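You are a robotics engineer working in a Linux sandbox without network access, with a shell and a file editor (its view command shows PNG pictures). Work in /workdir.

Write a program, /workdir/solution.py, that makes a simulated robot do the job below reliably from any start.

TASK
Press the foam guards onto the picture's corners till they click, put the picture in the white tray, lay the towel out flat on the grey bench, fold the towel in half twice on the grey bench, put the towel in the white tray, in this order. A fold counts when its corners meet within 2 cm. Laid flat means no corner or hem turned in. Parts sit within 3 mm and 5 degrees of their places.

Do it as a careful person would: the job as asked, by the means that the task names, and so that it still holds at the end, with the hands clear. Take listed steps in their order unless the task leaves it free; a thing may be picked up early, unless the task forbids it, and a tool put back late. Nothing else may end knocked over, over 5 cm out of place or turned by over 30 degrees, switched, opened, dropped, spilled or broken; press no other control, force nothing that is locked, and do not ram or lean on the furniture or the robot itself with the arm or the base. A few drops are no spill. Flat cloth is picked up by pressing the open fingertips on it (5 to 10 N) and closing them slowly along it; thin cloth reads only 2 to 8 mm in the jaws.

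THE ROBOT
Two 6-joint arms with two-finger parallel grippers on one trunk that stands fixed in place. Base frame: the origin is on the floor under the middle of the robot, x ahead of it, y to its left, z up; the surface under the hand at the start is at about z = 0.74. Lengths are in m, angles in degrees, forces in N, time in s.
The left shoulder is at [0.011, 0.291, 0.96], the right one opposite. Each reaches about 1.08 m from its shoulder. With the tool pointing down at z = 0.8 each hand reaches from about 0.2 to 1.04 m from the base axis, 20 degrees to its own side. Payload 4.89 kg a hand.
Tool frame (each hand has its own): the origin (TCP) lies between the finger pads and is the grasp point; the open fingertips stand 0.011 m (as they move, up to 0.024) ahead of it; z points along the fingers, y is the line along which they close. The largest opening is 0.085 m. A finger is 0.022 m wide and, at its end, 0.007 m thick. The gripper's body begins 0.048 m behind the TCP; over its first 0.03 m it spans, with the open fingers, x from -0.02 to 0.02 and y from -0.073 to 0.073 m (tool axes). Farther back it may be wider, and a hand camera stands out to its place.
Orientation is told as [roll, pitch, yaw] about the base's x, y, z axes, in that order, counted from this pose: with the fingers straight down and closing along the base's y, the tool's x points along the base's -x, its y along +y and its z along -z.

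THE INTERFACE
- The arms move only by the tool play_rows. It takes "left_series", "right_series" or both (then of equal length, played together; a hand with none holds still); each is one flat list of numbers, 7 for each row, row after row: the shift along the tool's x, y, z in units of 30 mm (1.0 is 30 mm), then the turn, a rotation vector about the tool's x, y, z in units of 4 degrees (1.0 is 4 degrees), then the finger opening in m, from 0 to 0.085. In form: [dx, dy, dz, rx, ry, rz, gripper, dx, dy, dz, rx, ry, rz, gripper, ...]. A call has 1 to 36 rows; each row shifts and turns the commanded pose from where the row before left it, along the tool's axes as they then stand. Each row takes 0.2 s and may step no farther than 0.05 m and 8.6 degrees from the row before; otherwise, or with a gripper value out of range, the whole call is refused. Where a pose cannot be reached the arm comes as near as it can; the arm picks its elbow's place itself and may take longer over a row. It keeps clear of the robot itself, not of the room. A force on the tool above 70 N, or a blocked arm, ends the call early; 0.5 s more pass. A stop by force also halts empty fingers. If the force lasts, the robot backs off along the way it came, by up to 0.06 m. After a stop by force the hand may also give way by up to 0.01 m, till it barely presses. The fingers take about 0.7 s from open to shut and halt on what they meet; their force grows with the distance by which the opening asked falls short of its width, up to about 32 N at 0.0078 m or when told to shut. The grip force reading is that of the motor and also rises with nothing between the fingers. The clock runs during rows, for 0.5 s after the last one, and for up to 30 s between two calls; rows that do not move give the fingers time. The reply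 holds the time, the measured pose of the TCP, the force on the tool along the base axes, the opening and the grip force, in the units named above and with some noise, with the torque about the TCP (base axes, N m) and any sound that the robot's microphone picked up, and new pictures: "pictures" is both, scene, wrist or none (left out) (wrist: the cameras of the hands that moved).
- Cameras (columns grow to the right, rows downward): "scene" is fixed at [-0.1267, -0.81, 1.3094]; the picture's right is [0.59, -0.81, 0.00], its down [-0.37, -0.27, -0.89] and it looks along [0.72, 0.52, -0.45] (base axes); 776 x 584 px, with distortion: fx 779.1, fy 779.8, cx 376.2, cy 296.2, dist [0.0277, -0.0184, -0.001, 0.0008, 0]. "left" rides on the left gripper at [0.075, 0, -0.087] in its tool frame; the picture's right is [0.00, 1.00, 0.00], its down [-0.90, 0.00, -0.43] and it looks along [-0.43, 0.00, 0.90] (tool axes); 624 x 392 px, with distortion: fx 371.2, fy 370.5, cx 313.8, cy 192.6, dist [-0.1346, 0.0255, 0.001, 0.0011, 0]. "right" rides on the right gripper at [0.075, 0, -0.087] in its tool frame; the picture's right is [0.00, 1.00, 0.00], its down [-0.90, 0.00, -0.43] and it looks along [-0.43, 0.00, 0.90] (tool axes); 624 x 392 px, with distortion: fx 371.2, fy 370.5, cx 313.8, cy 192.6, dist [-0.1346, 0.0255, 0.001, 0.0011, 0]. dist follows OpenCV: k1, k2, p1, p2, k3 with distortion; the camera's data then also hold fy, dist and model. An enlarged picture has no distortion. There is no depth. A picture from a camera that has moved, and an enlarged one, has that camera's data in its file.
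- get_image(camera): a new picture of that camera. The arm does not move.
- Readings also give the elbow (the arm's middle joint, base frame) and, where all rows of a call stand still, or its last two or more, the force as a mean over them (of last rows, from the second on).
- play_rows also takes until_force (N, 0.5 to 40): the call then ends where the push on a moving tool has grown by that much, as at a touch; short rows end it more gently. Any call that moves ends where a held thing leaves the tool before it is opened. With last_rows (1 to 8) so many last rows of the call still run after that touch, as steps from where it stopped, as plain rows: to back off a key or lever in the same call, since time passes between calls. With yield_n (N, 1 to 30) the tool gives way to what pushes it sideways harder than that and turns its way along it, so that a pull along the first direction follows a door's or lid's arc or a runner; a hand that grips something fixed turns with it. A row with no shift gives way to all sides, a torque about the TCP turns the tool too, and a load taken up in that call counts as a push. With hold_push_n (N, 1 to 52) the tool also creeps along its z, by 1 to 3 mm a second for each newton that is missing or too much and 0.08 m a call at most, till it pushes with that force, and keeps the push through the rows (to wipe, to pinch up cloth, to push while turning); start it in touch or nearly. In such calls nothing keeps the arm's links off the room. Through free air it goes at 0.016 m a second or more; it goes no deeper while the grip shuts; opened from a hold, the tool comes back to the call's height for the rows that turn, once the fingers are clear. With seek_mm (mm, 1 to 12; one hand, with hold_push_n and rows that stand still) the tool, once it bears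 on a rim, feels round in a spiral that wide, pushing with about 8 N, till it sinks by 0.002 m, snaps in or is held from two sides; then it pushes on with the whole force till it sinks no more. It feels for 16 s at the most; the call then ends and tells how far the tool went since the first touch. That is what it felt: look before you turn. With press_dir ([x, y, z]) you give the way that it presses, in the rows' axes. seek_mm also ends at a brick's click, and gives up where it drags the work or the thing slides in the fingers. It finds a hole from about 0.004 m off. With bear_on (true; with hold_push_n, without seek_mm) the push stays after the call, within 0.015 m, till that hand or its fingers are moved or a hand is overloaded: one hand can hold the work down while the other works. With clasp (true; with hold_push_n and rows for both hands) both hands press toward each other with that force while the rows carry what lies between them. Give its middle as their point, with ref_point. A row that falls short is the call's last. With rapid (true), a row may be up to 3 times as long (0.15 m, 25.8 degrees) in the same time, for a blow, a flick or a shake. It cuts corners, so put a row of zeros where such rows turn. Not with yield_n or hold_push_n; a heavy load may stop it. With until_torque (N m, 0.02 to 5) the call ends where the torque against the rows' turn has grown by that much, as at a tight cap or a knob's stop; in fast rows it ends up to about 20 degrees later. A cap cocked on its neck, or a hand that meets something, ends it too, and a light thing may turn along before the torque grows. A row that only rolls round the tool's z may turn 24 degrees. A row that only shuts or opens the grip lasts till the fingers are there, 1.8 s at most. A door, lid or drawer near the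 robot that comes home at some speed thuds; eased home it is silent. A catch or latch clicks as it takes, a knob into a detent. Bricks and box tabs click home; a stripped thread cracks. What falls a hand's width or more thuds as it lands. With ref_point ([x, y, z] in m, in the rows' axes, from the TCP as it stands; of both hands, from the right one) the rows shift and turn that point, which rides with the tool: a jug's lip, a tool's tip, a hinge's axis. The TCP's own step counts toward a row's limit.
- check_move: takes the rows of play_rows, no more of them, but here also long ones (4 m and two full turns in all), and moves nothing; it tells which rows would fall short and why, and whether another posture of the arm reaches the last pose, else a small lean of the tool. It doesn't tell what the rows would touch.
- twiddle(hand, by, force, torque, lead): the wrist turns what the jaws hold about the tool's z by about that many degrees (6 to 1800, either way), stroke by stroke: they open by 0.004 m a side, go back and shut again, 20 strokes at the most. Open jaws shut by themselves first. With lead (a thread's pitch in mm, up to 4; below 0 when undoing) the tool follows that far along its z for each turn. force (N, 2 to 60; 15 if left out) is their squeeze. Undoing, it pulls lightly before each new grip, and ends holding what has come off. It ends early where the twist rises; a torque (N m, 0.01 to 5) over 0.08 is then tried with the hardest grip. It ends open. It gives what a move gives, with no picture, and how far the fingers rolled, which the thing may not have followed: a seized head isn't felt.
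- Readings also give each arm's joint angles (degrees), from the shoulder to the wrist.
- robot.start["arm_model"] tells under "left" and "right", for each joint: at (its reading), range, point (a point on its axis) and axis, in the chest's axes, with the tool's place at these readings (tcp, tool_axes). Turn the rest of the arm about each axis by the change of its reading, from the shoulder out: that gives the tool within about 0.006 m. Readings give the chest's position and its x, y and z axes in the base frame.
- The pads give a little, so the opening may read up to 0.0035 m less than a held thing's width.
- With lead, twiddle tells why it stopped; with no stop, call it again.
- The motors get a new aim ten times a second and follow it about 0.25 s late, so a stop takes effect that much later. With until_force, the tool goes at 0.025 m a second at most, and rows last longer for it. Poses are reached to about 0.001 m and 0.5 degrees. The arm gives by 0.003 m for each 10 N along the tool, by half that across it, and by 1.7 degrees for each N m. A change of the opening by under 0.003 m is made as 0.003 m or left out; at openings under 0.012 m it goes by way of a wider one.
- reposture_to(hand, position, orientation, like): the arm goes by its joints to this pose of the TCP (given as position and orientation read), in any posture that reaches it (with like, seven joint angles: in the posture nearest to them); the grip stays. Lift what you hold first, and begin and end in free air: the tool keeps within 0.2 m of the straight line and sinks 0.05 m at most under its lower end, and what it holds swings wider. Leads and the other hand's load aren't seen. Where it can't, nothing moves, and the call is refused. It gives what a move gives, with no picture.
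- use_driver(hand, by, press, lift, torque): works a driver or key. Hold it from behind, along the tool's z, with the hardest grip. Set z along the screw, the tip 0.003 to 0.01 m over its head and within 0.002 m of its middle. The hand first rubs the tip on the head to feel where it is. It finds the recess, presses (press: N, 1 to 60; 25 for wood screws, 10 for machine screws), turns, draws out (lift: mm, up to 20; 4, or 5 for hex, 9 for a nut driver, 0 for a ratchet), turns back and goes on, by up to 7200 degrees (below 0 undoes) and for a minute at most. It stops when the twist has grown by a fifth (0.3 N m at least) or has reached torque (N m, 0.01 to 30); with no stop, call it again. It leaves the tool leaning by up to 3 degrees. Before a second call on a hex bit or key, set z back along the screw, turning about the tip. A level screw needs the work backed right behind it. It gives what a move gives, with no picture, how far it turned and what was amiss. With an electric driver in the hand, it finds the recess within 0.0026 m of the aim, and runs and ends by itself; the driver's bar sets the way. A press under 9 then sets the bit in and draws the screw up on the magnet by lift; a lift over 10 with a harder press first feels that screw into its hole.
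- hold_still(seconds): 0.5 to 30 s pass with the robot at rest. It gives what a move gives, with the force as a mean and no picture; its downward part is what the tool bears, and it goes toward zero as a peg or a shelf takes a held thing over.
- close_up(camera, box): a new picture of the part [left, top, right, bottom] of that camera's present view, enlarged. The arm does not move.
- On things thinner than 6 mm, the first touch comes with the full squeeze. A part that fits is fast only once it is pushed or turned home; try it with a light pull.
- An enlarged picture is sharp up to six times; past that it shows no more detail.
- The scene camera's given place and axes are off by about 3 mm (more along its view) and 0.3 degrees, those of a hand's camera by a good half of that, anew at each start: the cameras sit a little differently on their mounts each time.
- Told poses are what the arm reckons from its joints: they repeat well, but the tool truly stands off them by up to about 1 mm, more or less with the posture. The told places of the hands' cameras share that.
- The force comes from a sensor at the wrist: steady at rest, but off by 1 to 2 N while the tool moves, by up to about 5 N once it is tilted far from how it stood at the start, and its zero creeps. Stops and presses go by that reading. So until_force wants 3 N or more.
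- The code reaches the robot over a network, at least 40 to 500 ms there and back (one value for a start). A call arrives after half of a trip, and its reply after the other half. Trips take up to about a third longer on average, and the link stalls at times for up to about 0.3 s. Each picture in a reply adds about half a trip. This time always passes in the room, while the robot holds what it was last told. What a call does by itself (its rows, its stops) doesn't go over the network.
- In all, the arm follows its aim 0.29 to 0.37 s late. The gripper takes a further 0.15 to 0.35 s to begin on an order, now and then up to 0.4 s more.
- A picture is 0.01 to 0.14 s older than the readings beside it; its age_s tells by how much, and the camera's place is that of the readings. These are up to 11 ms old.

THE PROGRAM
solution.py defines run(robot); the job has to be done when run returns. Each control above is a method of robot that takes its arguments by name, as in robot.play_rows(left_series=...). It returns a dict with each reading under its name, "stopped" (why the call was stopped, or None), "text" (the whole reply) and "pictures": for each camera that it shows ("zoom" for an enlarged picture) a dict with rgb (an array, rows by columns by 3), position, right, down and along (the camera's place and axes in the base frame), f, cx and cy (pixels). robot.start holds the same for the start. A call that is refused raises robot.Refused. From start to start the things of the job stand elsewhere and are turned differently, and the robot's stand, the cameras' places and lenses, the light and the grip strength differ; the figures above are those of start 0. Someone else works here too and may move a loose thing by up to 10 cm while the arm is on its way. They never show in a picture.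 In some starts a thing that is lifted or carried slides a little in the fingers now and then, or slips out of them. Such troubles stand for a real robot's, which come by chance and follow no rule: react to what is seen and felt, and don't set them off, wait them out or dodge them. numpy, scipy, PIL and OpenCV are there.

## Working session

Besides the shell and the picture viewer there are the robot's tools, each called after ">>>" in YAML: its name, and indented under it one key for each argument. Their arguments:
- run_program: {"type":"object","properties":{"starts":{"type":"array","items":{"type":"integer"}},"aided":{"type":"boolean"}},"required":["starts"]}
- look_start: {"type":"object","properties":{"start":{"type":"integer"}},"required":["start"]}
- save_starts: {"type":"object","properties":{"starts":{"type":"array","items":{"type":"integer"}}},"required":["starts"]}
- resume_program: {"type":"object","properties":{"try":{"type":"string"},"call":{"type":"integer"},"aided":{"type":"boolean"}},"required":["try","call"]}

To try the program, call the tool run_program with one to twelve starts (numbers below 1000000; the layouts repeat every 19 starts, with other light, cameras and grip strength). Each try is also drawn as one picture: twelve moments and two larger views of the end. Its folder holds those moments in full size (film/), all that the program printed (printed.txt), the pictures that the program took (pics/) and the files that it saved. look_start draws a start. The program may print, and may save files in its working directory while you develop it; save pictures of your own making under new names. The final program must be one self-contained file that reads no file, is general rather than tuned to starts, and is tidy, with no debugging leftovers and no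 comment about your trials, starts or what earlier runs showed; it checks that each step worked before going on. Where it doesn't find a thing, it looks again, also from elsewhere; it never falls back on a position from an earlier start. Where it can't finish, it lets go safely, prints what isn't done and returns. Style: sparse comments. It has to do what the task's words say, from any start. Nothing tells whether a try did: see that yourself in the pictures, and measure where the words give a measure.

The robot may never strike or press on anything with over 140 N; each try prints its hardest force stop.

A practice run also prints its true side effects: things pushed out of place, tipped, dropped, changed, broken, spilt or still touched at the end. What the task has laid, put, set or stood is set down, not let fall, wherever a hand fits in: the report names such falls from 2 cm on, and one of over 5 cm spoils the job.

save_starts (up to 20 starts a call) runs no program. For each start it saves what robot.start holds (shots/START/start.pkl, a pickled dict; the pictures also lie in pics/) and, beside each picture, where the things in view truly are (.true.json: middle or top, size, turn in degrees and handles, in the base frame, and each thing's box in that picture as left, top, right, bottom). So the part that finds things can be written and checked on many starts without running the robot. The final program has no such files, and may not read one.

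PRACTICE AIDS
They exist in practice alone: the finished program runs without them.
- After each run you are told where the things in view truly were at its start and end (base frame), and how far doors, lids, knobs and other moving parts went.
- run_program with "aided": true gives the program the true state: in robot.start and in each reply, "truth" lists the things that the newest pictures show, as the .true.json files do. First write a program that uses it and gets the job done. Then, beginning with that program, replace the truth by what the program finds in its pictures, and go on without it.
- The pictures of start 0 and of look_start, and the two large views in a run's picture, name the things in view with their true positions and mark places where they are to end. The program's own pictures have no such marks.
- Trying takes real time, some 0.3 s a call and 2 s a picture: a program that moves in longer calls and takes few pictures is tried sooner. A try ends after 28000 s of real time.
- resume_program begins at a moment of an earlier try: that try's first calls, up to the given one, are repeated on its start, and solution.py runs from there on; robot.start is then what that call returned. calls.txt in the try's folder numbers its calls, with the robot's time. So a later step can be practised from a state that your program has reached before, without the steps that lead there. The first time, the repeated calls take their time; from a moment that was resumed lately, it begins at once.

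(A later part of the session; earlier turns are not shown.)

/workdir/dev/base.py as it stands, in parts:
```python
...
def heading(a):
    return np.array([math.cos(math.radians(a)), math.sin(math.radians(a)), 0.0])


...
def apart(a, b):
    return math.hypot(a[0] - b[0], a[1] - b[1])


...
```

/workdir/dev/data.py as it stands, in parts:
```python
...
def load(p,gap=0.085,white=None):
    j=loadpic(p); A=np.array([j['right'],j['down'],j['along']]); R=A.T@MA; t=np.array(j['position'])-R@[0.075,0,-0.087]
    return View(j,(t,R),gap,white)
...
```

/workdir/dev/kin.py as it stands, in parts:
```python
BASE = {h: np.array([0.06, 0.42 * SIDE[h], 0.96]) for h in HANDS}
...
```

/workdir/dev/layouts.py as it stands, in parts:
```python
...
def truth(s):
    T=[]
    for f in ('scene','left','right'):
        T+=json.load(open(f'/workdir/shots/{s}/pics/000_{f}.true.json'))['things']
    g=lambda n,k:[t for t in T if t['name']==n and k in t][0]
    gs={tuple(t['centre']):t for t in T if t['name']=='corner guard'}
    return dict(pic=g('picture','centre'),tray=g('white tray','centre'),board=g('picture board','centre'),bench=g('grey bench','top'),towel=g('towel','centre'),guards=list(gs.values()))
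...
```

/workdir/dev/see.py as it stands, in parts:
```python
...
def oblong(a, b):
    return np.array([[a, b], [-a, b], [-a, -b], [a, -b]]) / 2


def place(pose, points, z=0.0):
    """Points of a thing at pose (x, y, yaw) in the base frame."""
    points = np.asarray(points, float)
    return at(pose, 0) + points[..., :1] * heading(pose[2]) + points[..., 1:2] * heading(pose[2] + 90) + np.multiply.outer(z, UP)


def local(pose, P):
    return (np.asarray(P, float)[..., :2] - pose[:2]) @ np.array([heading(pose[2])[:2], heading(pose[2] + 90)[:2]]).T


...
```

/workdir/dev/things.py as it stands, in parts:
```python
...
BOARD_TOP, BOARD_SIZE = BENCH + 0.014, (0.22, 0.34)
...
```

```bash
cd /workdir; for s in 15 9; do echo "== $s"; cut -c1-210 runs/028_start$s/log.txt | grep -vE "guard agree|heard: snap| in |the left tool went"; done
```

```text
== 15
   4.3 survey 4 front 0.219 [{'yaw': -90.0, 'centre': [0.62, -0.17, 0.74]}] (-1.7 5.6 -0.1) (-2.0 2.3 -0.0) (-2.8 0.1 0.5)
  13.4 bar agree 0.78 (-2.0 0.4 0.1)
  34.9 pulled [0.08  0.124 0.   ] lane 0.400 -0.150 (-1.3 -0.7 0.0)
  46.3 uncover 557 [0.494 0.014 0.75 ] [ 0.46 -0.89  0.  ]
  61.6 pinch [(0.0044, [-9, 87], 2)]
 103.0 mount left 13 [-0.3  0.7  1.3 -2.5  0.4  0.1] rms 0.28 ['(0.4 1.4 -0.3)', '(0.3 1.6 0.7)', '(0.2 1.1 0.4)', '(-0.1 1.8 0.1)']
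 113.8  grip 0.0292 23.1 [-0.5  0.2  3.2]
 118.0  over 0 0.0476 25.1 agree 0.58 0.91 (-0.4 3.7 -0.6) (1.0 1.7 0.2) off [ 0.6 -1.1  0.8]
 128.4  seek 7.6 [ 0.1 -0.1  2.9]
 136.6  press -1.2 True [-7.2  2.6 34. ]
 145.7  grip 0.0304 21.5 [-1.8 -0.3  5.7]
 150.2  over 1 0.0473 25.7 agree 0.57 0.67 (-3.6 0.1 -0.1) (4.0 1.0 0.4) off [ 4.7 -1.6  0.5]
 152.0  over 1 0.0476 24.4 agree 0.56 0.64 (-4.1 1.0 -0.7) (0.2 0.9 0.4) off [-3.5  0.4  0.1]
 153.8  over 1 0.0476 24.5 agree 0.56 0.68 (-3.3 0.9 -0.7) (4.0 1.1 0.5) off [ 3.6 -0.2  0.2]
 174.2  seek 0.9 [-1.   0.2  9.9]
 175.6  over 1 0.0476 25.3 agree 0.56 0.69 (-4.0 0.6 -0.6) (0.5 0.9 -0.1) off [-3.8 -1.8 -0.5]
 186.0  seek 8.6 [-0.3  0.4  1.6]
 194.4  press -1.4 True [-8.7  1.9 33.7]
 204.8  grip 0.0287 24.9 [-0.4  0.   0.3]
 211.8  over 2 0.0473 25.0 agree 0.69 0.91 (-0.2 -1.6 0.0) (-0.3 -0.2 0.0) off [-0.1 -1.6  0. ]
 233.3  seek 10.5 [-3.6  1.4  6.7]
 241.7  press -1.3 True [-8.6 -0.4 34.9]
 254.1  grip 0.0296 21.7 [-1.2 -0.4  3.4]
 264.1  over 3 0.0473 25.1 agree 0.57 0.74 (4.4 1.2 0.9) (1.6 1.1 -0.3) off [ 2.6  4.3 -1.2]
 265.9  over 3 0.0476 24.2 agree 0.58 0.75 (3.9 1.4 0.4) (1.3 1.2 0.0) off [-0.5 -0.3  0.7]
 272.7  seek 8.3 [-0.2 -1.4  1.5]
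 280.9  press -1.2 True [-7.8 -0.7 37.2]
 294.2 bar agree 0.80 (-2.5 3.6 -0.1)
 306.9 carried 0.018 [-0.4  0.1 -2.3] [{'centre': [0.403, -0.472, 0.85], 'yaw': -2.0, 'tilt': 0, 'foot_top_z': [0.839, 0.86]}]
 311.7 watch (0.3 4.1 -0.0)
 318.0 set down 0.7 [-0.2  0.4 -1.8]
 324.8 boxed (-1.0 2.6 0.4) [{'centre': [0.4, -0.471, 0.754], 'yaw': -2.0, 'tilt': 0, 'foot_top_z': [0.744, 0.764]}]
 324.8 seats [(0.77, 2.4), (0.67, 1.2), (0.72, 0.5), (0.82, 2.0)]
 342.0 mount right 12 [-1.9  2.2  3.6  0.8 -2.  -0.3] rms 0.64 ['(1.1 1.6 -0.6)', '(-0.5 1.4 -0.6)', '(-0.1 0.4 0.4)', '(0.8 0.6 0.4)']
 365.9 pinch [(0.006, [8, 16], 2), (0.006, [-12, 9], 3)]
 373.1 taut 0.211 [0.0041, 0.0041]
 395.8 flat? area 0.1232 [-0. -4.  1.  0.] [3. 1. 2. 1.] [[[0, 1]], [[-1, 3]], [[-2, 0]], [[2, -2]]] open 1.00 top 0.747
 407.2 scoop [(0.006, 0.7418), (0.006, 0.7412)]
 413.0 held [0.0048, 0.0044]
 418.0 FOLD1 [-3, -16] [8, -2] STILL [[0, 0], [0, 0], [0, 0], [0, 0]] seen [[4, 1], [201, 8], [204, 9], [-2, 5]] open 0.51 top 0.760
 429.2 scoop [(0.008, 0.7443), (0.0109, 0.7431)]
 433.8 held [0.0065, 0.0104]
 436.2   ! 132 left hand out of reach, approached as far as the arm can: row 7 (row 7: joint 3 at its end (1 is at the shoulder); short by 0.021 m and 0.0 degrees)
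 436.2 tight route -0.006 {'right': array([ 0.54, -0.26,  1.07]), 'left': array([0.36, 0.58, 1.05])}
 442.0 FOLD2 SPREAD 11 REL [[6, -2, 5], [2, -6, 12], [9, 2, 18], [0, 0, 0]] seen [[2, -3], [205, -9], [209, 134], [-3, 148]] c3 [-4, 0] open 0.26 top 0.773
 460.3 scoop [(0.01, 0.7476)]
 471.6   ! 141 right hand out of reach, approached as far as the arm can: row 14 (row 14: the arm would meet the robot's body; short by 0.01 m and 0.0 degrees)
 473.5   ! 142 right hand out of reach, approached as far as the arm can: row 1 (row 1: the arm would meet the robot's body; short by 0.01 m and 0.0 degrees)
 473.5 tight route -0.002 {'right': array([ 0.44, -0.49,  0.97])}
 477.8 BOXED SPREAD 19 REL [[0, -11, 3], [-9, -13, 16], [-15, 0, 27], [0, 0, 0]] [-47, -71] open 0.25 top 0.804 [{'centre': [0.399, -0.488, 0.754], 'yaw': -2.0, 'tilt': 0, 'foot_top_z': [0.744, 0.764]}]
 481.0 restore [ -84. -127.] 1.2 (-0.2 1.7 -0.7)
 496.9 restore [-82.  -2.] 0.6 (-0.1 1.9 -0.1)
 509.5 restore [-0. -2.] 0.8 (-0.6 1.4 -0.3)
== 9
   4.3 survey 4 front 0.319 [{'yaw': -90.0, 'centre': [0.72, -0.32, 0.74]}] (-2.7 -0.2 -0.1) (-0.2 -2.0 0.1) (-1.4 -2.7 0.1)
  14.3 bar agree 0.77 (-2.3 0.7 -0.3)
  35.1 pulled [0.   0.14 0.  ] lane 0.400 -0.150 (-0.3 -1.1 -0.5)
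  61.6 mount left 14 [ 1.6 -1.   2.3 -2.6  2.4  0.3] rms 0.20 ['(-1.4 0.7 0.4)', '(-1.4 1.7 -0.4)', '(-0.8 1.8 0.5)', '(-0.8 1.7 0.4)']
  71.6  grip 0.0277 37.4 [0.3 0.3 0.6]
  75.4  over 0 0.0476 38.5 agree 1.00 0.71 (-0.8 -1.3 0.4) (-0.9 1.3 -0.7) off [-0.6  2.6 -1.1]
  76.9  over 0 0.0476 38.6 agree 1.00 0.71 (-1.3 -1.1 0.3) (-0.9 1.6 -0.6) off [-0.1  0.8  0. ]
  85.9  seek 9.3 [ 0.3 -0.3  1.9]
  93.7  press -0.9 True [-6.5  5.3 35.2]
 101.0  grip 0.0277 38.7 [0.2 0.3 1.6]
 105.3  over 3 0.0468 39.1 agree 1.00 0.90 (-1.5 1.5 -0.8) (0.9 1.6 -0.3) off [ 5.8 -2.7  1.5]
 106.8  over 3 0.0476 38.7 agree 1.00 0.73 (-1.7 1.5 -1.0) (1.1 1.7 -0.3) off [ 0.3  0.4 -0.3]
 114.3  seek 8.7 [ 0.1 -1.1  2.9]
 121.6  press -1.1 True [-4.8  4.1 35. ]
 130.6  grip 0.0277 39.1 [-0.3  0.2  1.4]
 135.0  over 1 0.0473 38.8 agree 0.83 0.95 (-0.4 -0.2 -2.0) (-1.3 1.0 -0.7) off [-1.8 -0.2  1.3]
 136.5  over 1 0.0479 38.9 agree 0.88 0.72 (-0.1 -0.2 -1.8) (-1.4 0.8 -0.6) off [-0.2 -0.4  0.2]
 147.0  press -1.1 True [-8.3  1.9 34.9]
 154.5  grip 0.0277 36.9 [-1.2  1.1  5.9]
 161.1  over 2 0.0473 39.0 agree 0.59 0.72 (0.2 0.3 3.4) (0.5 0.9 -0.7) off [-2.2  0.5 -3.1]
 162.6  over 2 0.0476 39.0 agree 0.45 0.85 (0.2 1.1 -0.7) (0.5 0.7 -0.9) off [-1.  -1.3  2.9]
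 164.2  over 2 0.0476 38.6 agree 0.64 0.90 (3.5 1.3 -1.3) (0.6 0.7 -0.5) off [-2.6 -0.9  1.8]
 178.4  seek 9.3 [1.5 0.4 3.7]
 186.1  press -1.4 True [-5.2  2.1 32.9]
 200.6 bar agree 0.77 (3.0 0.1 -0.3)
 213.0 carried 0.0179 [ 0.  -0.2 -2.8] [{'centre': [0.515, -0.662, 0.852], 'yaw': -4.0, 'tilt': 0, 'foot_top_z': [0.841, 0.862]}]
 218.4 watch (0.7 2.6 -0.0)
 224.5 set down 0.2 [-0.6 -0.2 -1.4]
 231.8 boxed (1.4 -1.1 -0.6) [{'centre': [0.518, -0.664, 0.754], 'yaw': -4.0, 'tilt': 0, 'foot_top_z': [0.744, 0.764]}]
 231.8 seats [(0.56, 3.2), (0.79, 2.0), (0.71, 2.6), (0.61, 3.6)]
 249.3 mount right 11 [ 3.1  1.3  3.2  2.3 -0.9 -0.1] rms 0.29 ['(0.7 2.3 -0.6)', '(-0.6 1.5 0.4)', '(-0.5 -0.7 -0.6)', '(1.4 -0.2 -0.6)']
 274.1 pinch [(0.0039, [-4, 21], 2), (0.0059, [-20, -1], 3)]
 279.7 taut 0.212 [0.0039, 0.0039]
 302.2 flat? area 0.1224 [-1. -5. -1. -2.] [2. 1. 0. 1.] [[[4, 3]], [[-1, 3]], [[-2, -2]], [[1, -1]]] open 1.00 top 0.747
 315.3 scoop [(0.0048, 0.742), (0.0045, 0.7415)]
 320.9 held [0.0045, 0.0039]
 325.4 FOLD1 [0, -12] [8, 2] STILL [[0, 0], [0, 0], [0, 0], [0, 0]] seen [[4, 1], [202, -2], [201, 2], [-2, 1]] open 0.52 top 0.758
 337.4 scoop [(0.0064, 0.7446), (0.0092, 0.7431)]
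 341.7 held [0.0045, 0.0076]
 349.8 FOLD2 SPREAD 12 REL [[6, 1, 5], [1, -2, 12], [-1, 10, 19], [0, 0, 0]] seen [[-7, -6], [200, -18], [208, 128], [-2, 142]] c3 [1, -5] open 0.27 top 0.776
 367.7 scoop [(0.0148, 0.7476)]
 387.0 BOXED SPREAD 15 REL [[-1, 2, 6], [-3, -2, 12], [-8, 12, 22], [0, 0, 0]] [-80, -65] open 0.25 top 0.817 [{'centre': [0.518, -0.664, 0.754], 'yaw': -4.0, 'tilt': 0, 'foot_top_z': [0.744, 0.764]}]
 390.5 restore [-140.   12.] 0.7 (-1.6 2.1 -0.6)
 404.4 restore [-3. 13.] -0.0 (-1.2 2.4 0.1)
```

View /workdir/runs/028_start9/film.png

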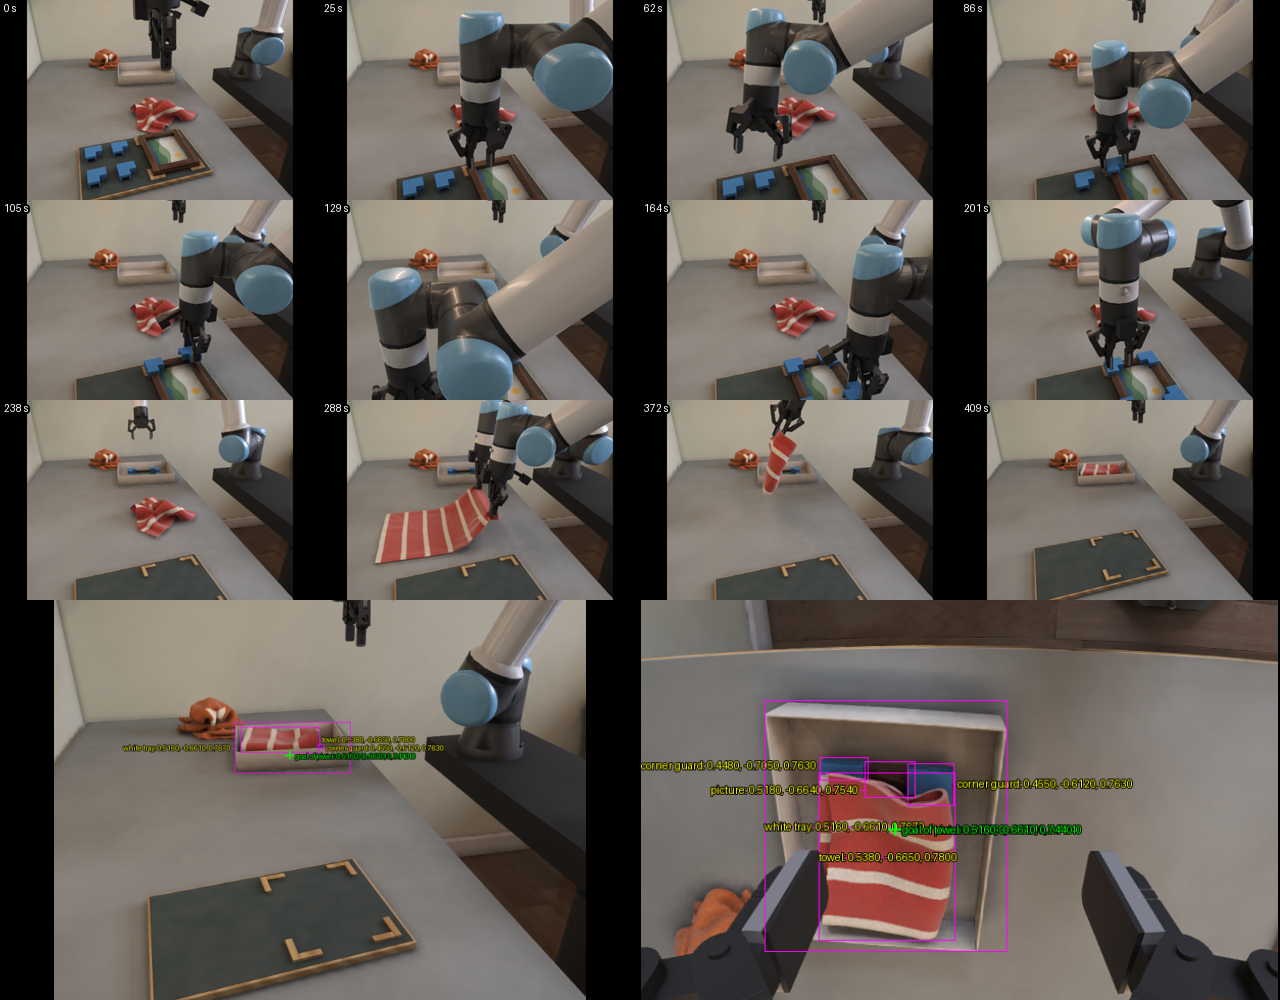

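```bash
cd /workdir && for s in 2 12; do echo "== $s"; cut -c1-200 runs/028_start$s/log.txt | grep -vE "heard: snap|the left tool went|stops so far: 1, the hardest at 70 N$"; done; cat > /tmp/tr.py <<'E'
import json,sys,numpy as np
# tr.py run start name [t0 t1]: changes of truth
L=[json.loads(l) for l in open(f'/workdir/runs/{sys.argv[1]}_start{sys.argv[2]}/truth.jsonl')]; last=None
t0,t1=(float(sys.argv[4]),float(sys.argv[5])) if len(sys.argv)>4 else (0,1e9)
for l in L:
    cur=[(t['centre'],t.get('yaw'),t.get('tilt')) for t in l['truth'] if t['name']==sys.argv[3] and 'centre' in t]
    if cur and cur!=last and t0<=l['t']<=t1:
        print(l['t'],l['n'],[c for c in cur if not last or c not in last])
    if cur: last=cur
E
python3 /tmp/tr.py 028 15 'white tray'
```

```text
== 2
   3.9 survey 4 front 0.271 [{'yaw': -90.0, 'centre': [0.67, -0.27, 0.74]}] (-0.7 2.0 -0.5) (-0.6 0.2 -0.2) (-1.2 0.9 0.4)
  13.6 bar agree 0.77 (-2.4 0.9 0.2)
  31.8 pulled [0.    0.168 0.   ] lane 0.400 -0.150 (-1.7 0.8 0.2)
  54.2 mount left 13 [-1.3  1.6  1.5  0.6  0.1  0. ] rms 0.20 ['(0.7 -1.7 0.6)', '(-0.8 -1.0 -0.2)', '(-0.1 -0.9 0.3)', '(-0.4 -1.0 0.1)']
  60.9 guard agree 0.90 (-0.5 -1.1 0.5)
  64.7   ! 21 stopped in row 1 (left hand): the held thing left the tool; the commanded pose is now the measured one
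  64.7  grip 0.0324 33.4 [-0.3 -0.6  1.1]
  67.8  over 0 0.0472 44.5 agree 0.89 0.84 (-0.6 -1.3 1.6) (-1.3 -0.7 1.9) off [-1.3  2.8 -0.7]
  69.3  over 0 0.0479 43.6 agree 0.67 0.83 (-1.2 -1.8 1.8) (-1.1 -0.7 1.2) off [ 0.9 -0.5 -0.6]
  71.8  in 7.5 [ 0.1 -1.2  1.8]
  79.1  press -1.1 True [-9.2  1.7 36.5]
  81.4 guard agree 0.91 (-0.8 -1.2 -0.3)
  86.0  grip 0.0274 43.6 [ 0.  -0.2  0.8]
  90.3  over 3 0.0468 43.6 agree 0.77 0.82 (-0.1 -2.4 0.2) (0.2 -0.1 -0.1) off [ 1.1  0.2 -1.3]
  93.0  in 3.8 [-0.2 -1.4  0.1]
 106.7  seek 11.0 [  3.7 -10.4   8.6]
 114.0  press -1.3 True [-7.   2.4 35.3]
 118.3 guard agree 0.90 (-0.5 -0.9 0.7)
 123.1  grip 0.0277 38.9 [-1.1 -0.6  2.8]
 128.1  over 1 0.0475 43.3 agree 0.76 0.96 (-0.1 -2.5 1.6) (1.2 -2.0 0.2) off [-4.9  1.3 -2.5]
 129.5  over 1 0.0475 43.9 agree 0.71 0.97 (-0.3 -2.2 1.3) (1.3 -2.1 0.1) off [-0.6 -0.1 -0.2]
 131.6  in -0.9 [-0.1 -1.2  0.9]
 149.6  seek 11.7 [-2.   4.7 10.7]
 157.0  press -1.1 True [-7.1  4.6 36.1]
 159.2 guard agree 0.90 (-0.7 -0.8 0.3)
 163.8  grip 0.0274 43.5 [-0.4 -0.5  0.8]
 170.3  over 2 0.0468 43.6 agree 1.00 0.82 (0.3 -3.7 0.1) (1.2 0.0 -0.4) off [-3.9  8.4 -0.5]
 171.8  over 2 0.0475 43.1 agree 0.82 0.67 (0.8 -3.9 -0.1) (1.2 0.5 -1.0) off [-0.9  1.8 -1. ]
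 173.2  over 2 0.0475 43.7 agree 0.96 0.62 (0.6 -3.3 -0.0) (1.2 0.5 -1.3) off [ 0.1 -0.3 -0.2]
 175.9  in 3.8 [-0.4 -0.8  2.3]
 183.2  seek 3.6 [1.8 0.1 1.4]
 184.3  over 2 0.0475 44.2 agree 0.98 0.52 (0.1 -2.6 0.1) (1.6 0.8 -1.4) off [-0.1 -1.7 -1.4]
 186.9  in 3.5 [-0.5 -0.7  1. ]
 204.2  seek 6.3 [ 0.2 -3.   8.8]
 210.9  press 9.1 False [-7.2  3.1 34.3]
 216.2  press 8.9 False [-3.8  1.3 34.2]
 221.6  press 8.7 False [-7.6  3.8 35. ]
 238.5 FAIL no loose guard was found
 272.1 pinch [(0.004, [-10, 17], 2), (0.0065, [-21, 1], 3)]
 277.4 taut 0.204 [0.004, 0.0061]
 299.7 flat? area 0.1186 [-17. -12.  -1.  -0.] [6. 1. 2. 2.] [[[-1, -4]], [[-3, 3]], [[-1, -1]], [[2, -3]]] open 0.98 top 0.753
 326.6 pinch [(0.0065, [-15, 8], 2), (0.0061, [-11, -6], 3)]
 331.8 taut 0.212 [0.004, 0.0058]
 353.0 flat? area 0.1224 [-1. -8. -2.  2.] [3. 2. 1. 2.] [[[-1, 0]], [[-5, 4]], [[-1, -3]], [[1, -4]]] open 1.00 top 0.749
 363.8 scoop [(0.0043, 0.7414), (0.0065, 0.7425)]
 369.5 held [0.0043, 0.0043]
 373.3 FOLD1 [3, -13] [7, -2] STILL [[0, 0], [0, 0], [0, 0], [0, 0]] seen [[0, 3], [200, 11], [208, 9], [4, 4]] open 0.51 top 0.758
 382.7 scoop [(0.0061, 0.7457), (0.0083, 0.7438)]
 387.0 held [0.0047, 0.0072]
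 388.9   ! 127 left hand out of reach, approached as far as the arm can: row 6 (row 6: joint 3 at its end (1 is at the shoulder); short by 0.011 m and 0.0 degrees)
 388.9 tight route -0.010 {'right': array([ 0.55, -0.24,  1.07]), 'left': array([0.36, 0.58, 1.05])}
 390.1   ! 128 left hand out of reach, approached as far as the arm can: row 2 (row 2: joint 3 at its end (1 is at the shoulder); short by 0.027 m and 0.0 degrees)
 390.1 tight route -0.006 {'right': array([ 0.53, -0.31,  1.07]), 'left': array([0.36, 0.58, 1.05])}
 396.0 FOLD2 SPREAD 16 REL [[7, -4, 5], [6, -15, 10], [4, -6, 18], [0, 0, 0]] seen [[-1, -8], [206, -12], [201, 139], [-7, 142]] c3 [-3, 3] open 0.27 top 0.775
 403.9 tight route -0.002 {'right': array([ 0.41, -0.27,  0.84])}
 415.0 scoop [(0.0101, 0.7472)]
 433.4 BOXED SPREAD 31 REL [[-10, 3, 3], [-21, -4, 10], [-30, 7, 12], [0, 0, 0]] [-57, -60] open 0.26 top 0.809 [{'centre': [0.588, 0.141, 0.764], 'yaw': 176.0, 'tilt': 0, 'foot_top_z': [0.754, 0.774]
 436.4 restore [-13. 161.] 1.0 (0.5 -1.1 0.5)
 451.1 restore [-12.   0.] -0.2 (0.8 -1.1 -0.3)
== 12
   4.9 survey 4 front 0.271 [{'yaw': -90.0, 'centre': [0.67, -0.32, 0.74]}] (0.0 4.3 0.2) (-2.3 -0.1 0.7) (-1.9 1.7 0.2)
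  15.7 bar agree 0.74 (-2.8 -1.8 1.1)
  33.4 pulled [0.    0.134 0.   ] lane 0.400 -0.150 (87.1 -1.8 0.0)
  74.7 mount left 6 [-1.1  1.1  0.6  0.1  1.2  0.2] rms 0.17 ['(-1.1 -1.0 1.3)', '(-0.9 -1.1 0.6)']
  83.0 guard agree 0.82 (-0.6 -1.3 -0.2)
  89.7  grip 0.0276 36.8 [-0.6  0.   0.4]
  92.5  over 2 0.0276 37.3 agree 0.94 0.67 (-0.7 -2.2 0.8) (-0.8 -2.3 0.5) off [-0.  -2.1  0.6]
  94.3  over 2 0.0276 37.2 agree 0.78 0.68 (-0.6 -1.5 0.1) (-0.7 -2.4 0.6) off [-0.2 -0.   0.5]
  96.2  over 2 0.0276 36.8 agree 0.78 0.68 (-0.7 -2.6 0.7) (-0.8 -2.4 0.7) off [-0.2 -0.1  0. ]
 106.2  over 3 0.0276 37.0 agree 0.94 0.94 (0.4 -1.0 0.9) (-0.5 -0.3 -0.1) off [ 1.3  4.1 -1. ]
 108.0  over 3 0.0276 37.1 agree 0.87 0.81 (0.6 -0.6 0.7) (-0.6 -0.1 -0.3) off [-0.1  0.   0. ]
 109.9  over 3 0.0276 36.8 agree 0.84 0.83 (0.6 -0.6 0.7) (-0.6 -0.1 -0.2) off [-0.1  0.   0.1]
 117.4  over 1 0.0476 38.3 agree 0.90 0.79 (0.1 -0.9 -0.1) (-2.5 -0.7 -0.3) off [-4.6  0.6 -0.3]
 119.2  over 1 0.0476 37.4 agree 0.90 0.84 (-0.5 -0.4 0.1) (-2.8 -0.7 -0.2) off [-0.5  0.2 -0.3]
 122.5  in 2.7 [0.3 1.2 2.9]
 130.5  seek 10.3 [-0.3  1.   1.9]
 138.9  press -1.3 True [-6.6  4.  36.2]
 146.0 guard agree 0.70 (-0.1 -1.9 0.3)
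 150.9   ! 44 stopped in row 1 (left hand): the held thing left the tool; the commanded pose is now the measured one
 150.9  grip 0.0 14.4 [ 0.7 -0.5  0.3]
 181.2 guard agree 0.70 (-0.6 -1.6 -0.0)
 186.3   ! 54 stopped in row 1 (left hand): the held thing left the tool; the commanded pose is now the measured one
 186.3  grip 0.0213 0.2 [ 0.5 -0.1  0.5]
 220.1 FAIL no loose guard was found
 248.9 pinch [(0.0021, [13, 40], 2), (0.006, [-18, -4], 3)]
 252.2   ! 70 stopped in row 11 (left hand): the held thing left the tool; the commanded pose is now the measured one
 259.7 taut 0.282 [0.0, 0.0057]
 282.0 flat? area 0.1050 [-117.   -8.  -22.    2.] [ 3.  2.  2. 30.] [[[-5, 5]], [[-1, 3]], [[-3, 0]], [[-98, 70]]] open 0.85 top 0.766
 306.7 pinch [(0.0036, [-8, -12], 3), (0.006, [1, -19], 0)]
 314.3 taut 0.282 [0.0031, 0.006]
 325.4   ! 86 heard: thud | stopped in row 7 (left hand): the force on the tool passed its limit at 70 N (the readings are from after the stop); the commanded pose is now the measured one
 331.6 flat? area 0.1096 [  52. -122.  107. -133.] [2. 0. 1. 1.] [[[-5, 2]], [[-4, 4]], [[0, -6]], [[1, -2]]] open 0.89 top 0.767
 355.4 pinch [(0.0036, [6, 21], 2), (0.0065, [-12, 14], 3)]
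 362.6 taut 0.223 [0.0036, 0.006]
 385.0 flat? area 0.1213 [ 1. -1. -2. -8.] [2. 1. 1. 4.] [[[-4, 2]], [[-4, 4]], [[-3, -3]], [[-1, 0]]] open 0.99 top 0.765
 398.2 scoop [(0.006, 0.7414), (0.0068, 0.7426)]
 404.1 held [0.0044, 0.0044]
 408.7 FOLD1 [10, -5] [5, 3] STILL [[0, 0], [0, 0], [0, 0], [0, 0]] seen [[-2, 0], [200, 21], [180, 18], [-8, -11]] open 0.50 top 0.777
 420.4 scoop [(0.0065, 0.7442), (0.0075, 0.7437)]
 424.9 held [0.0068, 0.0073]
 426.9   ! 112 left hand out of reach, approached as far as the arm can: row 5 (row 5: joint 3 at its end (1 is at the shoulder); short by 0.012 m and 0.0 degrees)
 426.9 tight route -0.011 {'right': array([ 0.54, -0.24,  1.07]), 'left': array([0.36, 0.58, 1.05])}
 428.5   ! 113 left hand out of reach, approached as far as the arm can: row 2 (row 2: joint 3 at its end (1 is at the shoulder); short by 0.033 m and 0.0 degrees)
 428.5 tight route -0.007 {'right': array([ 0.51, -0.27,  1.07]), 'left': array([0.36, 0.58, 1.05])}
 431.6   ! 114 left hand out of reach, approached as far as the arm can: row 1 (row 1: joint 3 at its end (1 is at the shoulder); short by 0.011 m and 0.0 degrees)
 431.6 tight route -0.003 {'right': array([ 0.51, -0.25,  1.07]), 'left': array([0.36, 0.58, 1.05])}
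 438.9 FOLD2 SPREAD 14 REL [[4, 1, 6], [0, -12, 10], [-9, -2, 18], [0, 0, 0]] seen [[-12, -12], [185, -12], [196, 146], [-19, 138]] c3 [-2, -4] open 0.28 top 0.774
 449.4 tight route -0.022 {'right': array([ 0.39, -0.28,  0.84])}
 454.1   ! 118 right hand out of reach, approached as far as the arm can: row 14 (row 14: the arm would meet the robot's body; short by 0.01 m and 0.0 degrees)
 455.3   ! 119 right hand out of reach, approached as far as the arm can: row 1 (row 1: the arm would meet the robot's body; short by 0.023 m and 0.0 degrees)
 458.4   ! 120 right hand out of reach, approached as far as the arm can: row 7 (row 7: the arm would meet the robot's body; short by 0.028 m and 0.0 degrees)
 458.4 scoop [(0.0593, 0.8085)]
 481.4 BOXED SPREAD 14 REL [[4, 1, 6], [0, -12, 10], [-9, -2, 18], [0, 0, 0]] [-478, 256] open 0.28 top 0.774 [{'centre': [0.658, 0.158, 0.764], 'yaw': -91.0, 'tilt': 0, 'foot_top_z': [0.754, 0.774]}]
 485.2 restore [-127.   98.] -0.8 (99.6 -2.7 0.1)
 506.4 restore [ -9. -24.] 9.6 (-3.1 -0.8 -0.4)
 520.3 restore [-5.  2.] 5.8 (-3.7 -1.8 0.4)
0.0 0 [([0.398, -0.476, 0.767], -92.0, 0)]
433.8 131 [([0.398, -0.477, 0.767], -92.0, 0)]
436.2 132 [([0.397, -0.492, 0.767], -93.0, 0)]
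```

```bash
cd /workdir && python3 /tmp/tr.py 028 12 'corner guard' 0 200 | cut -c1-200; python3 /tmp/tr.py 028 12 'picture board' 0 200| cut -c1-200;  python3 /tmp/tr.py 028 2 'corner guard' 155 240 | cut -c1-200; ls runs/028_start12/pics | grep png | tr '\n' ' ' | cut -c1-900
```

```text
0.0 0 [([0.459, 0.083, 0.763], -92.0, 0), ([0.535, 0.08, 0.763], -92.0, 0), ([0.456, -0.017, 0.763], -92.0, 0), ([0.532, -0.02, 0.763], -92.0, 0)]
21.3 6 [([0.458, 0.083, 0.763], -92.0, 0), ([0.534, 0.08, 0.763], -92.0, 0), ([0.455, -0.017, 0.763], -92.0, 0), ([0.531, -0.02, 0.763], -92.0, 0)]
24.7 7 [([0.456, 0.21, 0.763], -91.0, 0), ([0.532, 0.209, 0.763], -91.0, 0)]
89.7 23 [([0.532, 0.209, 0.764], -91.0, 0)]
92.5 24 [([0.612, 0.227, 0.788], -92.0, 0)]
94.3 25 [([0.612, 0.224, 0.786], -91.0, 0)]
96.2 26 [([0.612, 0.225, 0.786], -91.0, 0)]
104.6 27 [([0.609, 0.089, 0.788], -1.0, 1)]
106.2 28 [([0.608, 0.089, 0.788], -1.0, 1)]
108.0 29 [([0.609, 0.093, 0.786], -2.0, 1)]
117.4 31 [([0.708, 0.223, 0.79], 179.0, 0)]
119.2 32 [([0.704, 0.223, 0.788], 179.0, 0)]
120.7 33 [([0.704, 0.223, 0.787], 178.0, 0)]
122.5 34 [([0.704, 0.223, 0.783], 178.0, 0)]
130.5 35 [([0.706, 0.224, 0.776], 179.0, 4)]
132.3 36 [([0.706, 0.224, 0.774], 179.0, 0)]
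138.9 39 [([0.706, 0.224, 0.772], 179.0, 0)]
140.2 40 [([0.706, 0.224, 0.773], 179.0, 0)]
150.9 44 [([0.455, -0.021, 0.749], -92.0, 0)]
186.3 54 [([0.531, -0.019, 0.749], -92.0, 0)]
0.0 0 [([0.583, 0.029, 0.749], -92.0, 0)]
21.3 6 [([0.582, 0.029, 0.749], -92.0, 0)]
24.7 7 [([0.581, 0.159, 0.749], -91.0, 0)]
155.1 55 [([0.523, 0.196, 0.774], -94.0, 0)]
157.0 56 [([0.656, 0.187, 0.773], 176.0, 0), ([0.522, 0.196, 0.772], -94.0, 0)]
157.9 57 [([0.522, 0.196, 0.773], -94.0, 0)]
163.8 61 [([0.549, 0.273, 0.764], 175.0, 0)]
170.3 62 [([0.521, 0.099, 0.792], -4.0, 1)]
171.8 63 [([0.517, 0.107, 0.79], -4.0, 1)]
173.2 64 [([0.516, 0.109, 0.79], -5.0, 1)]
174.2 65 [([0.516, 0.109, 0.789], -5.0, 1)]
175.9 66 [([0.517, 0.109, 0.783], -5.0, 1)]
183.2 67 [([0.655, 0.185, 0.773], 176.0, 0), ([0.649, 0.092, 0.773], 86.0, 0), ([0.522, 0.194, 0.773], -94.0, 0), ([0.515, 0.108, 0.783], -4.0, 1)]
184.3 68 [([0.516, 0.108, 0.79], -4.0, 1)]
185.2 69 [([0.516, 0.107, 0.788], -5.0, 1)]
186.9 70 [([0.516, 0.107, 0.783], -5.0, 1)]
204.2 71 [([0.657, 0.184, 0.772], 176.0, 0), ([0.651, 0.091, 0.772], 86.0, 0), ([0.524, 0.192, 0.772], -94.0, 0), ([0.512, 0.107, 0.783], -4.0, 2)]
205.7 72 [([0.657, 0.184, 0.773], 176.0, 0), ([0.651, 0.091, 0.773], 86.0, 0), ([0.524, 0.193, 0.773], -94.0, 0), ([0.512, 0.107, 0.783], -4.0, 0)]
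209.0 74 [([0.524, 0.192, 0.773], -94.0, 0)]
210.9 75 [([0.657, 0.184, 0.772], 176.0, 0), ([0.651, 0.091, 0.772], 86.0, 0), ([0.524, 0.192, 0.772], -94.0, 0), ([0.513, 0.107, 0.783], -4.0, 0)]
211.8 76 [([0.657, 0.184, 0.773], 176.0, 0), ([0.651, 0.091, 0.773], 86.0, 0), ([0.524, 0.192, 0.773], -94.0, 0)]
216.2 79 [([0.657, 0.184, 0.772], 176.0, 0), ([0.651, 0.091, 0.772], 86.0, 0), ([0.524, 0.192, 0.772], -94.0, 0), ([0.514, 0.107, 0.783], -4.0, 1)]
217.2 80 [([0.657, 0.184, 0.773], 176.0, 0), ([0.651, 0.091, 0.773], 86.0, 0), ([0.524, 0.192, 0.773], -94.0, 0), ([0.513, 0.107, 0.783], -4.0, 0)]
219.7 82 [([0.514, 0.107, 0.784], -4.0, 1)]
221.6 83 [([0.657, 0.184, 0.772], 176.0, 0), ([0.651, 0.091, 0.772], 86.0, 0), ([0.524, 0.192, 0.772], -94.0, 0), ([0.515, 0.106, 0.783], -4.0, 1)]
222.5 84 [([0.657, 0.184, 0.773], 176.0, 0), ([0.652, 0.091, 0.773], 86.0, 0), ([0.524, 0.192, 0.773], -94.0, 0), ([0.515, 0.106, 0.783], -4.0, 0)]
000_left.png 000_right.png 000_scene.png 001_left.png 001_right.png 002_left.png 002_right.png 003_left.png 012_left.png 013_left.png 015_left.png 015_right.png 017_left.png 018_left.png 020_left.png 022_left.png 025_left.png 026_left.png 028_left.png 029_left.png 035_left.png 036_left.png 037_left.png 041_left.png 042_left.png 043_left.png 044_left.png 046_left.png 057_left.png 063_left.png 065_left.png 066_left.png 068_left.png 069_left.png 071_left.png 077_left.png 080_left.png 081_left.png 083_left.png 084_left.png 085_left.png 087_right.png 102_left.png 102_right.png 103_right.png 118_left.png 118_right.png 132_left.png 132_right.png 134_left.png 134_right.png 141_left.png 141_right.png 148_left.png 148_right.png 149_left.png 149_right.png 150_left.png 150_right.png 151_right.png 152_right.png 161_right.png 163_left.png 168_left.png 169_left.png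 175_left.png 176_left.png 176_right.p
```

View /workdir/runs/028_start12/film.png

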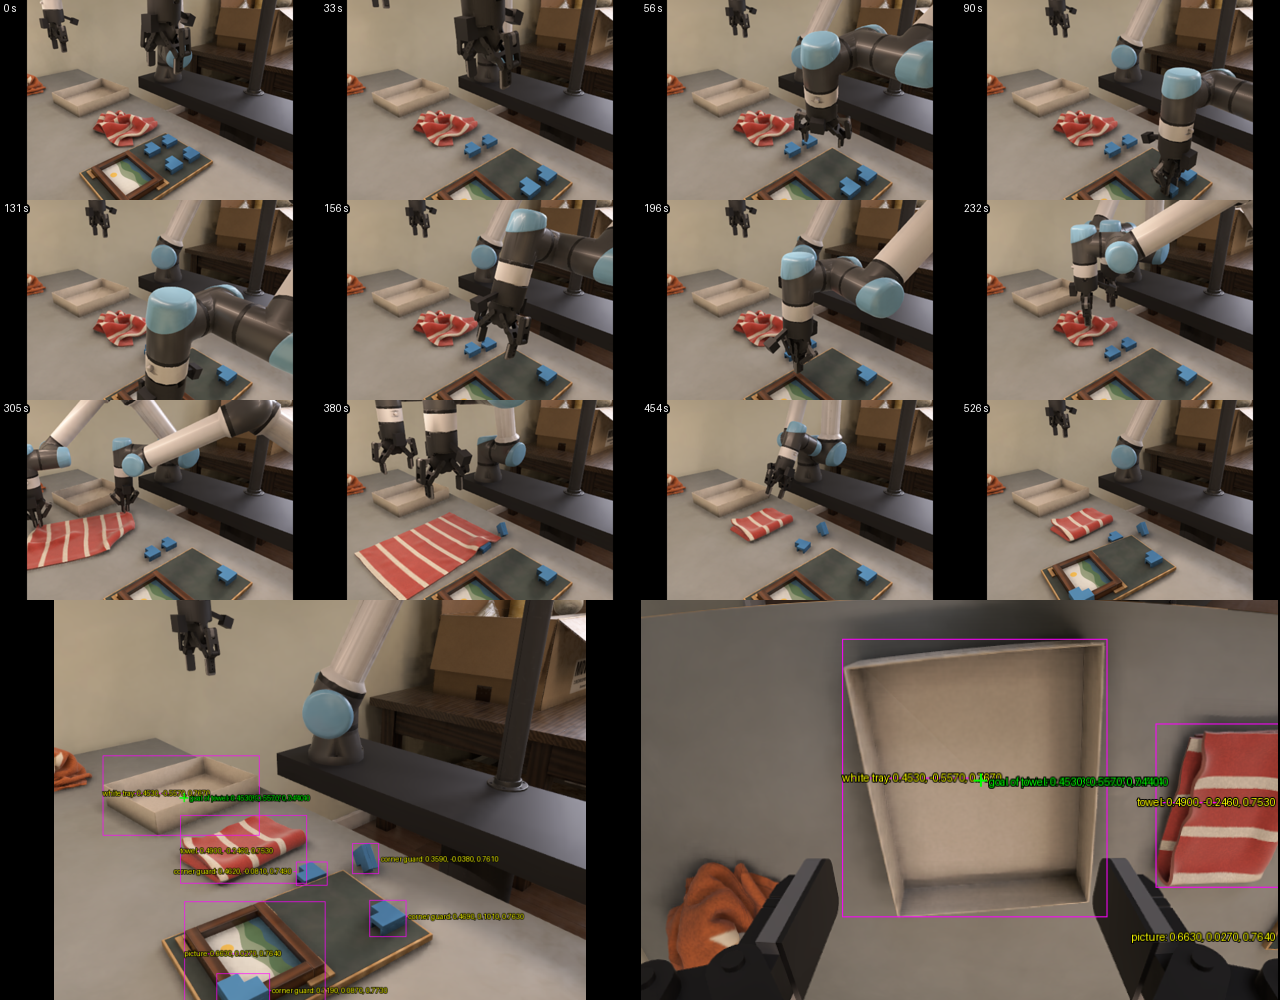

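```bash
cd /workdir && cat runs/028_start2/pics/046_left.json | cut -c1-600; cat > /tmp/g.py <<'E'
exec(open('/workdir/dev/data.py').read())
np.set_printoptions(suppress=True,precision=1,linewidth=200)
for n in range(19):
    T={}
    for f in('scene','left','right'):
        for t in json.load(open(f'/workdir/shots/{n}/pics/000_{f}.true.json'))['things']: T[t['name']]=t
    P=T['picture']; F=np.array([*P['centre'][:2],P['yaw']]); B=F-[*(0.078*heading(F[2]+90))[:2],0]
    pts=place(B,oblong(0.133,0.25)); d=[apart(p,BASE['left']) for p in pts]
    C=np.array(T['towel']['own_corners'])
    print(n,'front %.2f'%(T['grey bench']['top'][0]-0.4),'board',(B*[100,100,1]).round(),'dl %.2f %.2f'%(min(d),max(d)),'dr %.2f'%min(apart(place(F,(0,s*0.056)),BASE['right']) for s in(1,-1)),'towel-board %.3f'%min((np.abs(local(B,C))-np.array(BOARD_SIZE)/2).max(-1)),'ymin %.2f'%place(B,oblong(*BOARD_SIZE))[:,1].min(), 'tray',T['white tray'].get('centre',T['white tray'].get('top'))[:2],T['white tray']['yaw'])
E
python3 /tmp/g.py
```

```text
{"position": [0.6617, 0.1623, 0.8962], "right": [0.9996, -0.0307, 0.0018], "down": [-0.0285, -0.9022, 0.4304], "along": [-0.0116, -0.4303, -0.9027], "f": 371.2, "cx": 313.8, "cy": 192.6, "fy": 370.5, "dist": [-0.1346, 0.0255, 0.001, 0.0011, 0], "model": "radial", "age_s": 0.032}
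0 front 0.37 board [  59.    9. -164.] dl 0.49 0.76 dr 0.68 towel-board 0.003 ymin -0.11 tray [0.565, -0.541] -94.0
1 front 0.32 board [  55.    7. -125.] dl 0.48 0.73 dr 0.70 towel-board -0.007 ymin -0.11 tray [0.524, -0.553] -101.0
2 front 0.27 board [ 60.   6. 177.] dl 0.53 0.78 dr 0.63 towel-board 0.039 ymin -0.12 tray [0.458, -0.547] -91.0
3 front 0.42 board [71.  9. 10.] dl 0.61 0.86 dr 0.84 towel-board 0.071 ymin -0.09 tray [0.612, -0.447] -73.0
4 front 0.27 board [ 52.   3. 158.] dl 0.51 0.71 dr 0.52 towel-board -0.073 ymin -0.17 tray [0.462, -0.509] -82.0
5 front 0.27 board [  44.    8. -170.] dl 0.37 0.65 dr 0.54 towel-board -0.049 ymin -0.11 tray [0.474, -0.424] -111.0
6 front 0.32 board [ 65.  21. -18.] dl 0.57 0.71 dr 0.89 towel-board 0.008 ymin 0.02 tray [0.483, -0.477] -90.0
7 front 0.37 board [  63.   11. -106.] dl 0.51 0.78 dr 0.79 towel-board 0.047 ymin -0.04 tray [0.545, -0.604] -88.0
8 front 0.32 board [ 58.   4. 131.] dl 0.56 0.75 dr 0.56 towel-board 0.006 ymin -0.15 tray [0.509, -0.529] -103.0
9 front 0.32 board [64.  4. 96.] dl 0.56 0.84 dr 0.63 towel-board 0.003 ymin -0.09 tray [0.516, -0.661] -94.0
10 front 0.37 board [ 69.  11. -56.] dl 0.59 0.83 dr 0.84 towel-board 0.005 ymin -0.08 tray [0.541, -0.507] -82.0
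11 front 0.22 board [ 40.   5. 157.] dl 0.40 0.62 dr 0.45 towel-board -0.015 ymin -0.15 tray [0.384, -0.571] -85.0
12 front 0.27 board [ 58.   3. -92.] dl 0.51 0.79 dr 0.71 towel-board 0.022 ymin -0.09 tray [0.453, -0.557] -85.0
13 front 0.27 board [62. -3. 41.] dl 0.59 0.85 dr 0.68 towel-board 0.050 ymin -0.23 tray [0.476, -0.569] -107.0
14 front 0.27 board [ 64.  22. -81.] dl 0.47 0.76 dr 0.88 towel-board -0.018 ymin 0.09 tray [0.473, -0.414] -62.0
15 front 0.22 board [37. 10.  3.] dl 0.31 0.58 dr 0.63 towel-board -0.083 ymin -0.07 tray [0.398, -0.476] -92.0
16 front 0.27 board [44.  3. -4.] dl 0.41 0.67 dr 0.61 towel-board -0.035 ymin -0.14 tray [0.478, -0.543] -68.0
17 front 0.22 board [  55.   19. -109.] dl 0.41 0.67 dr 0.79 towel-board 0.039 ymin 0.03 tray [0.389, -0.459] -99.0
18 front 0.27 board [ 50.  12. 104.] dl 0.41 0.67 dr 0.59 towel-board 0.003 ymin -0.03 tray [0.473, -0.54] -87.0
```

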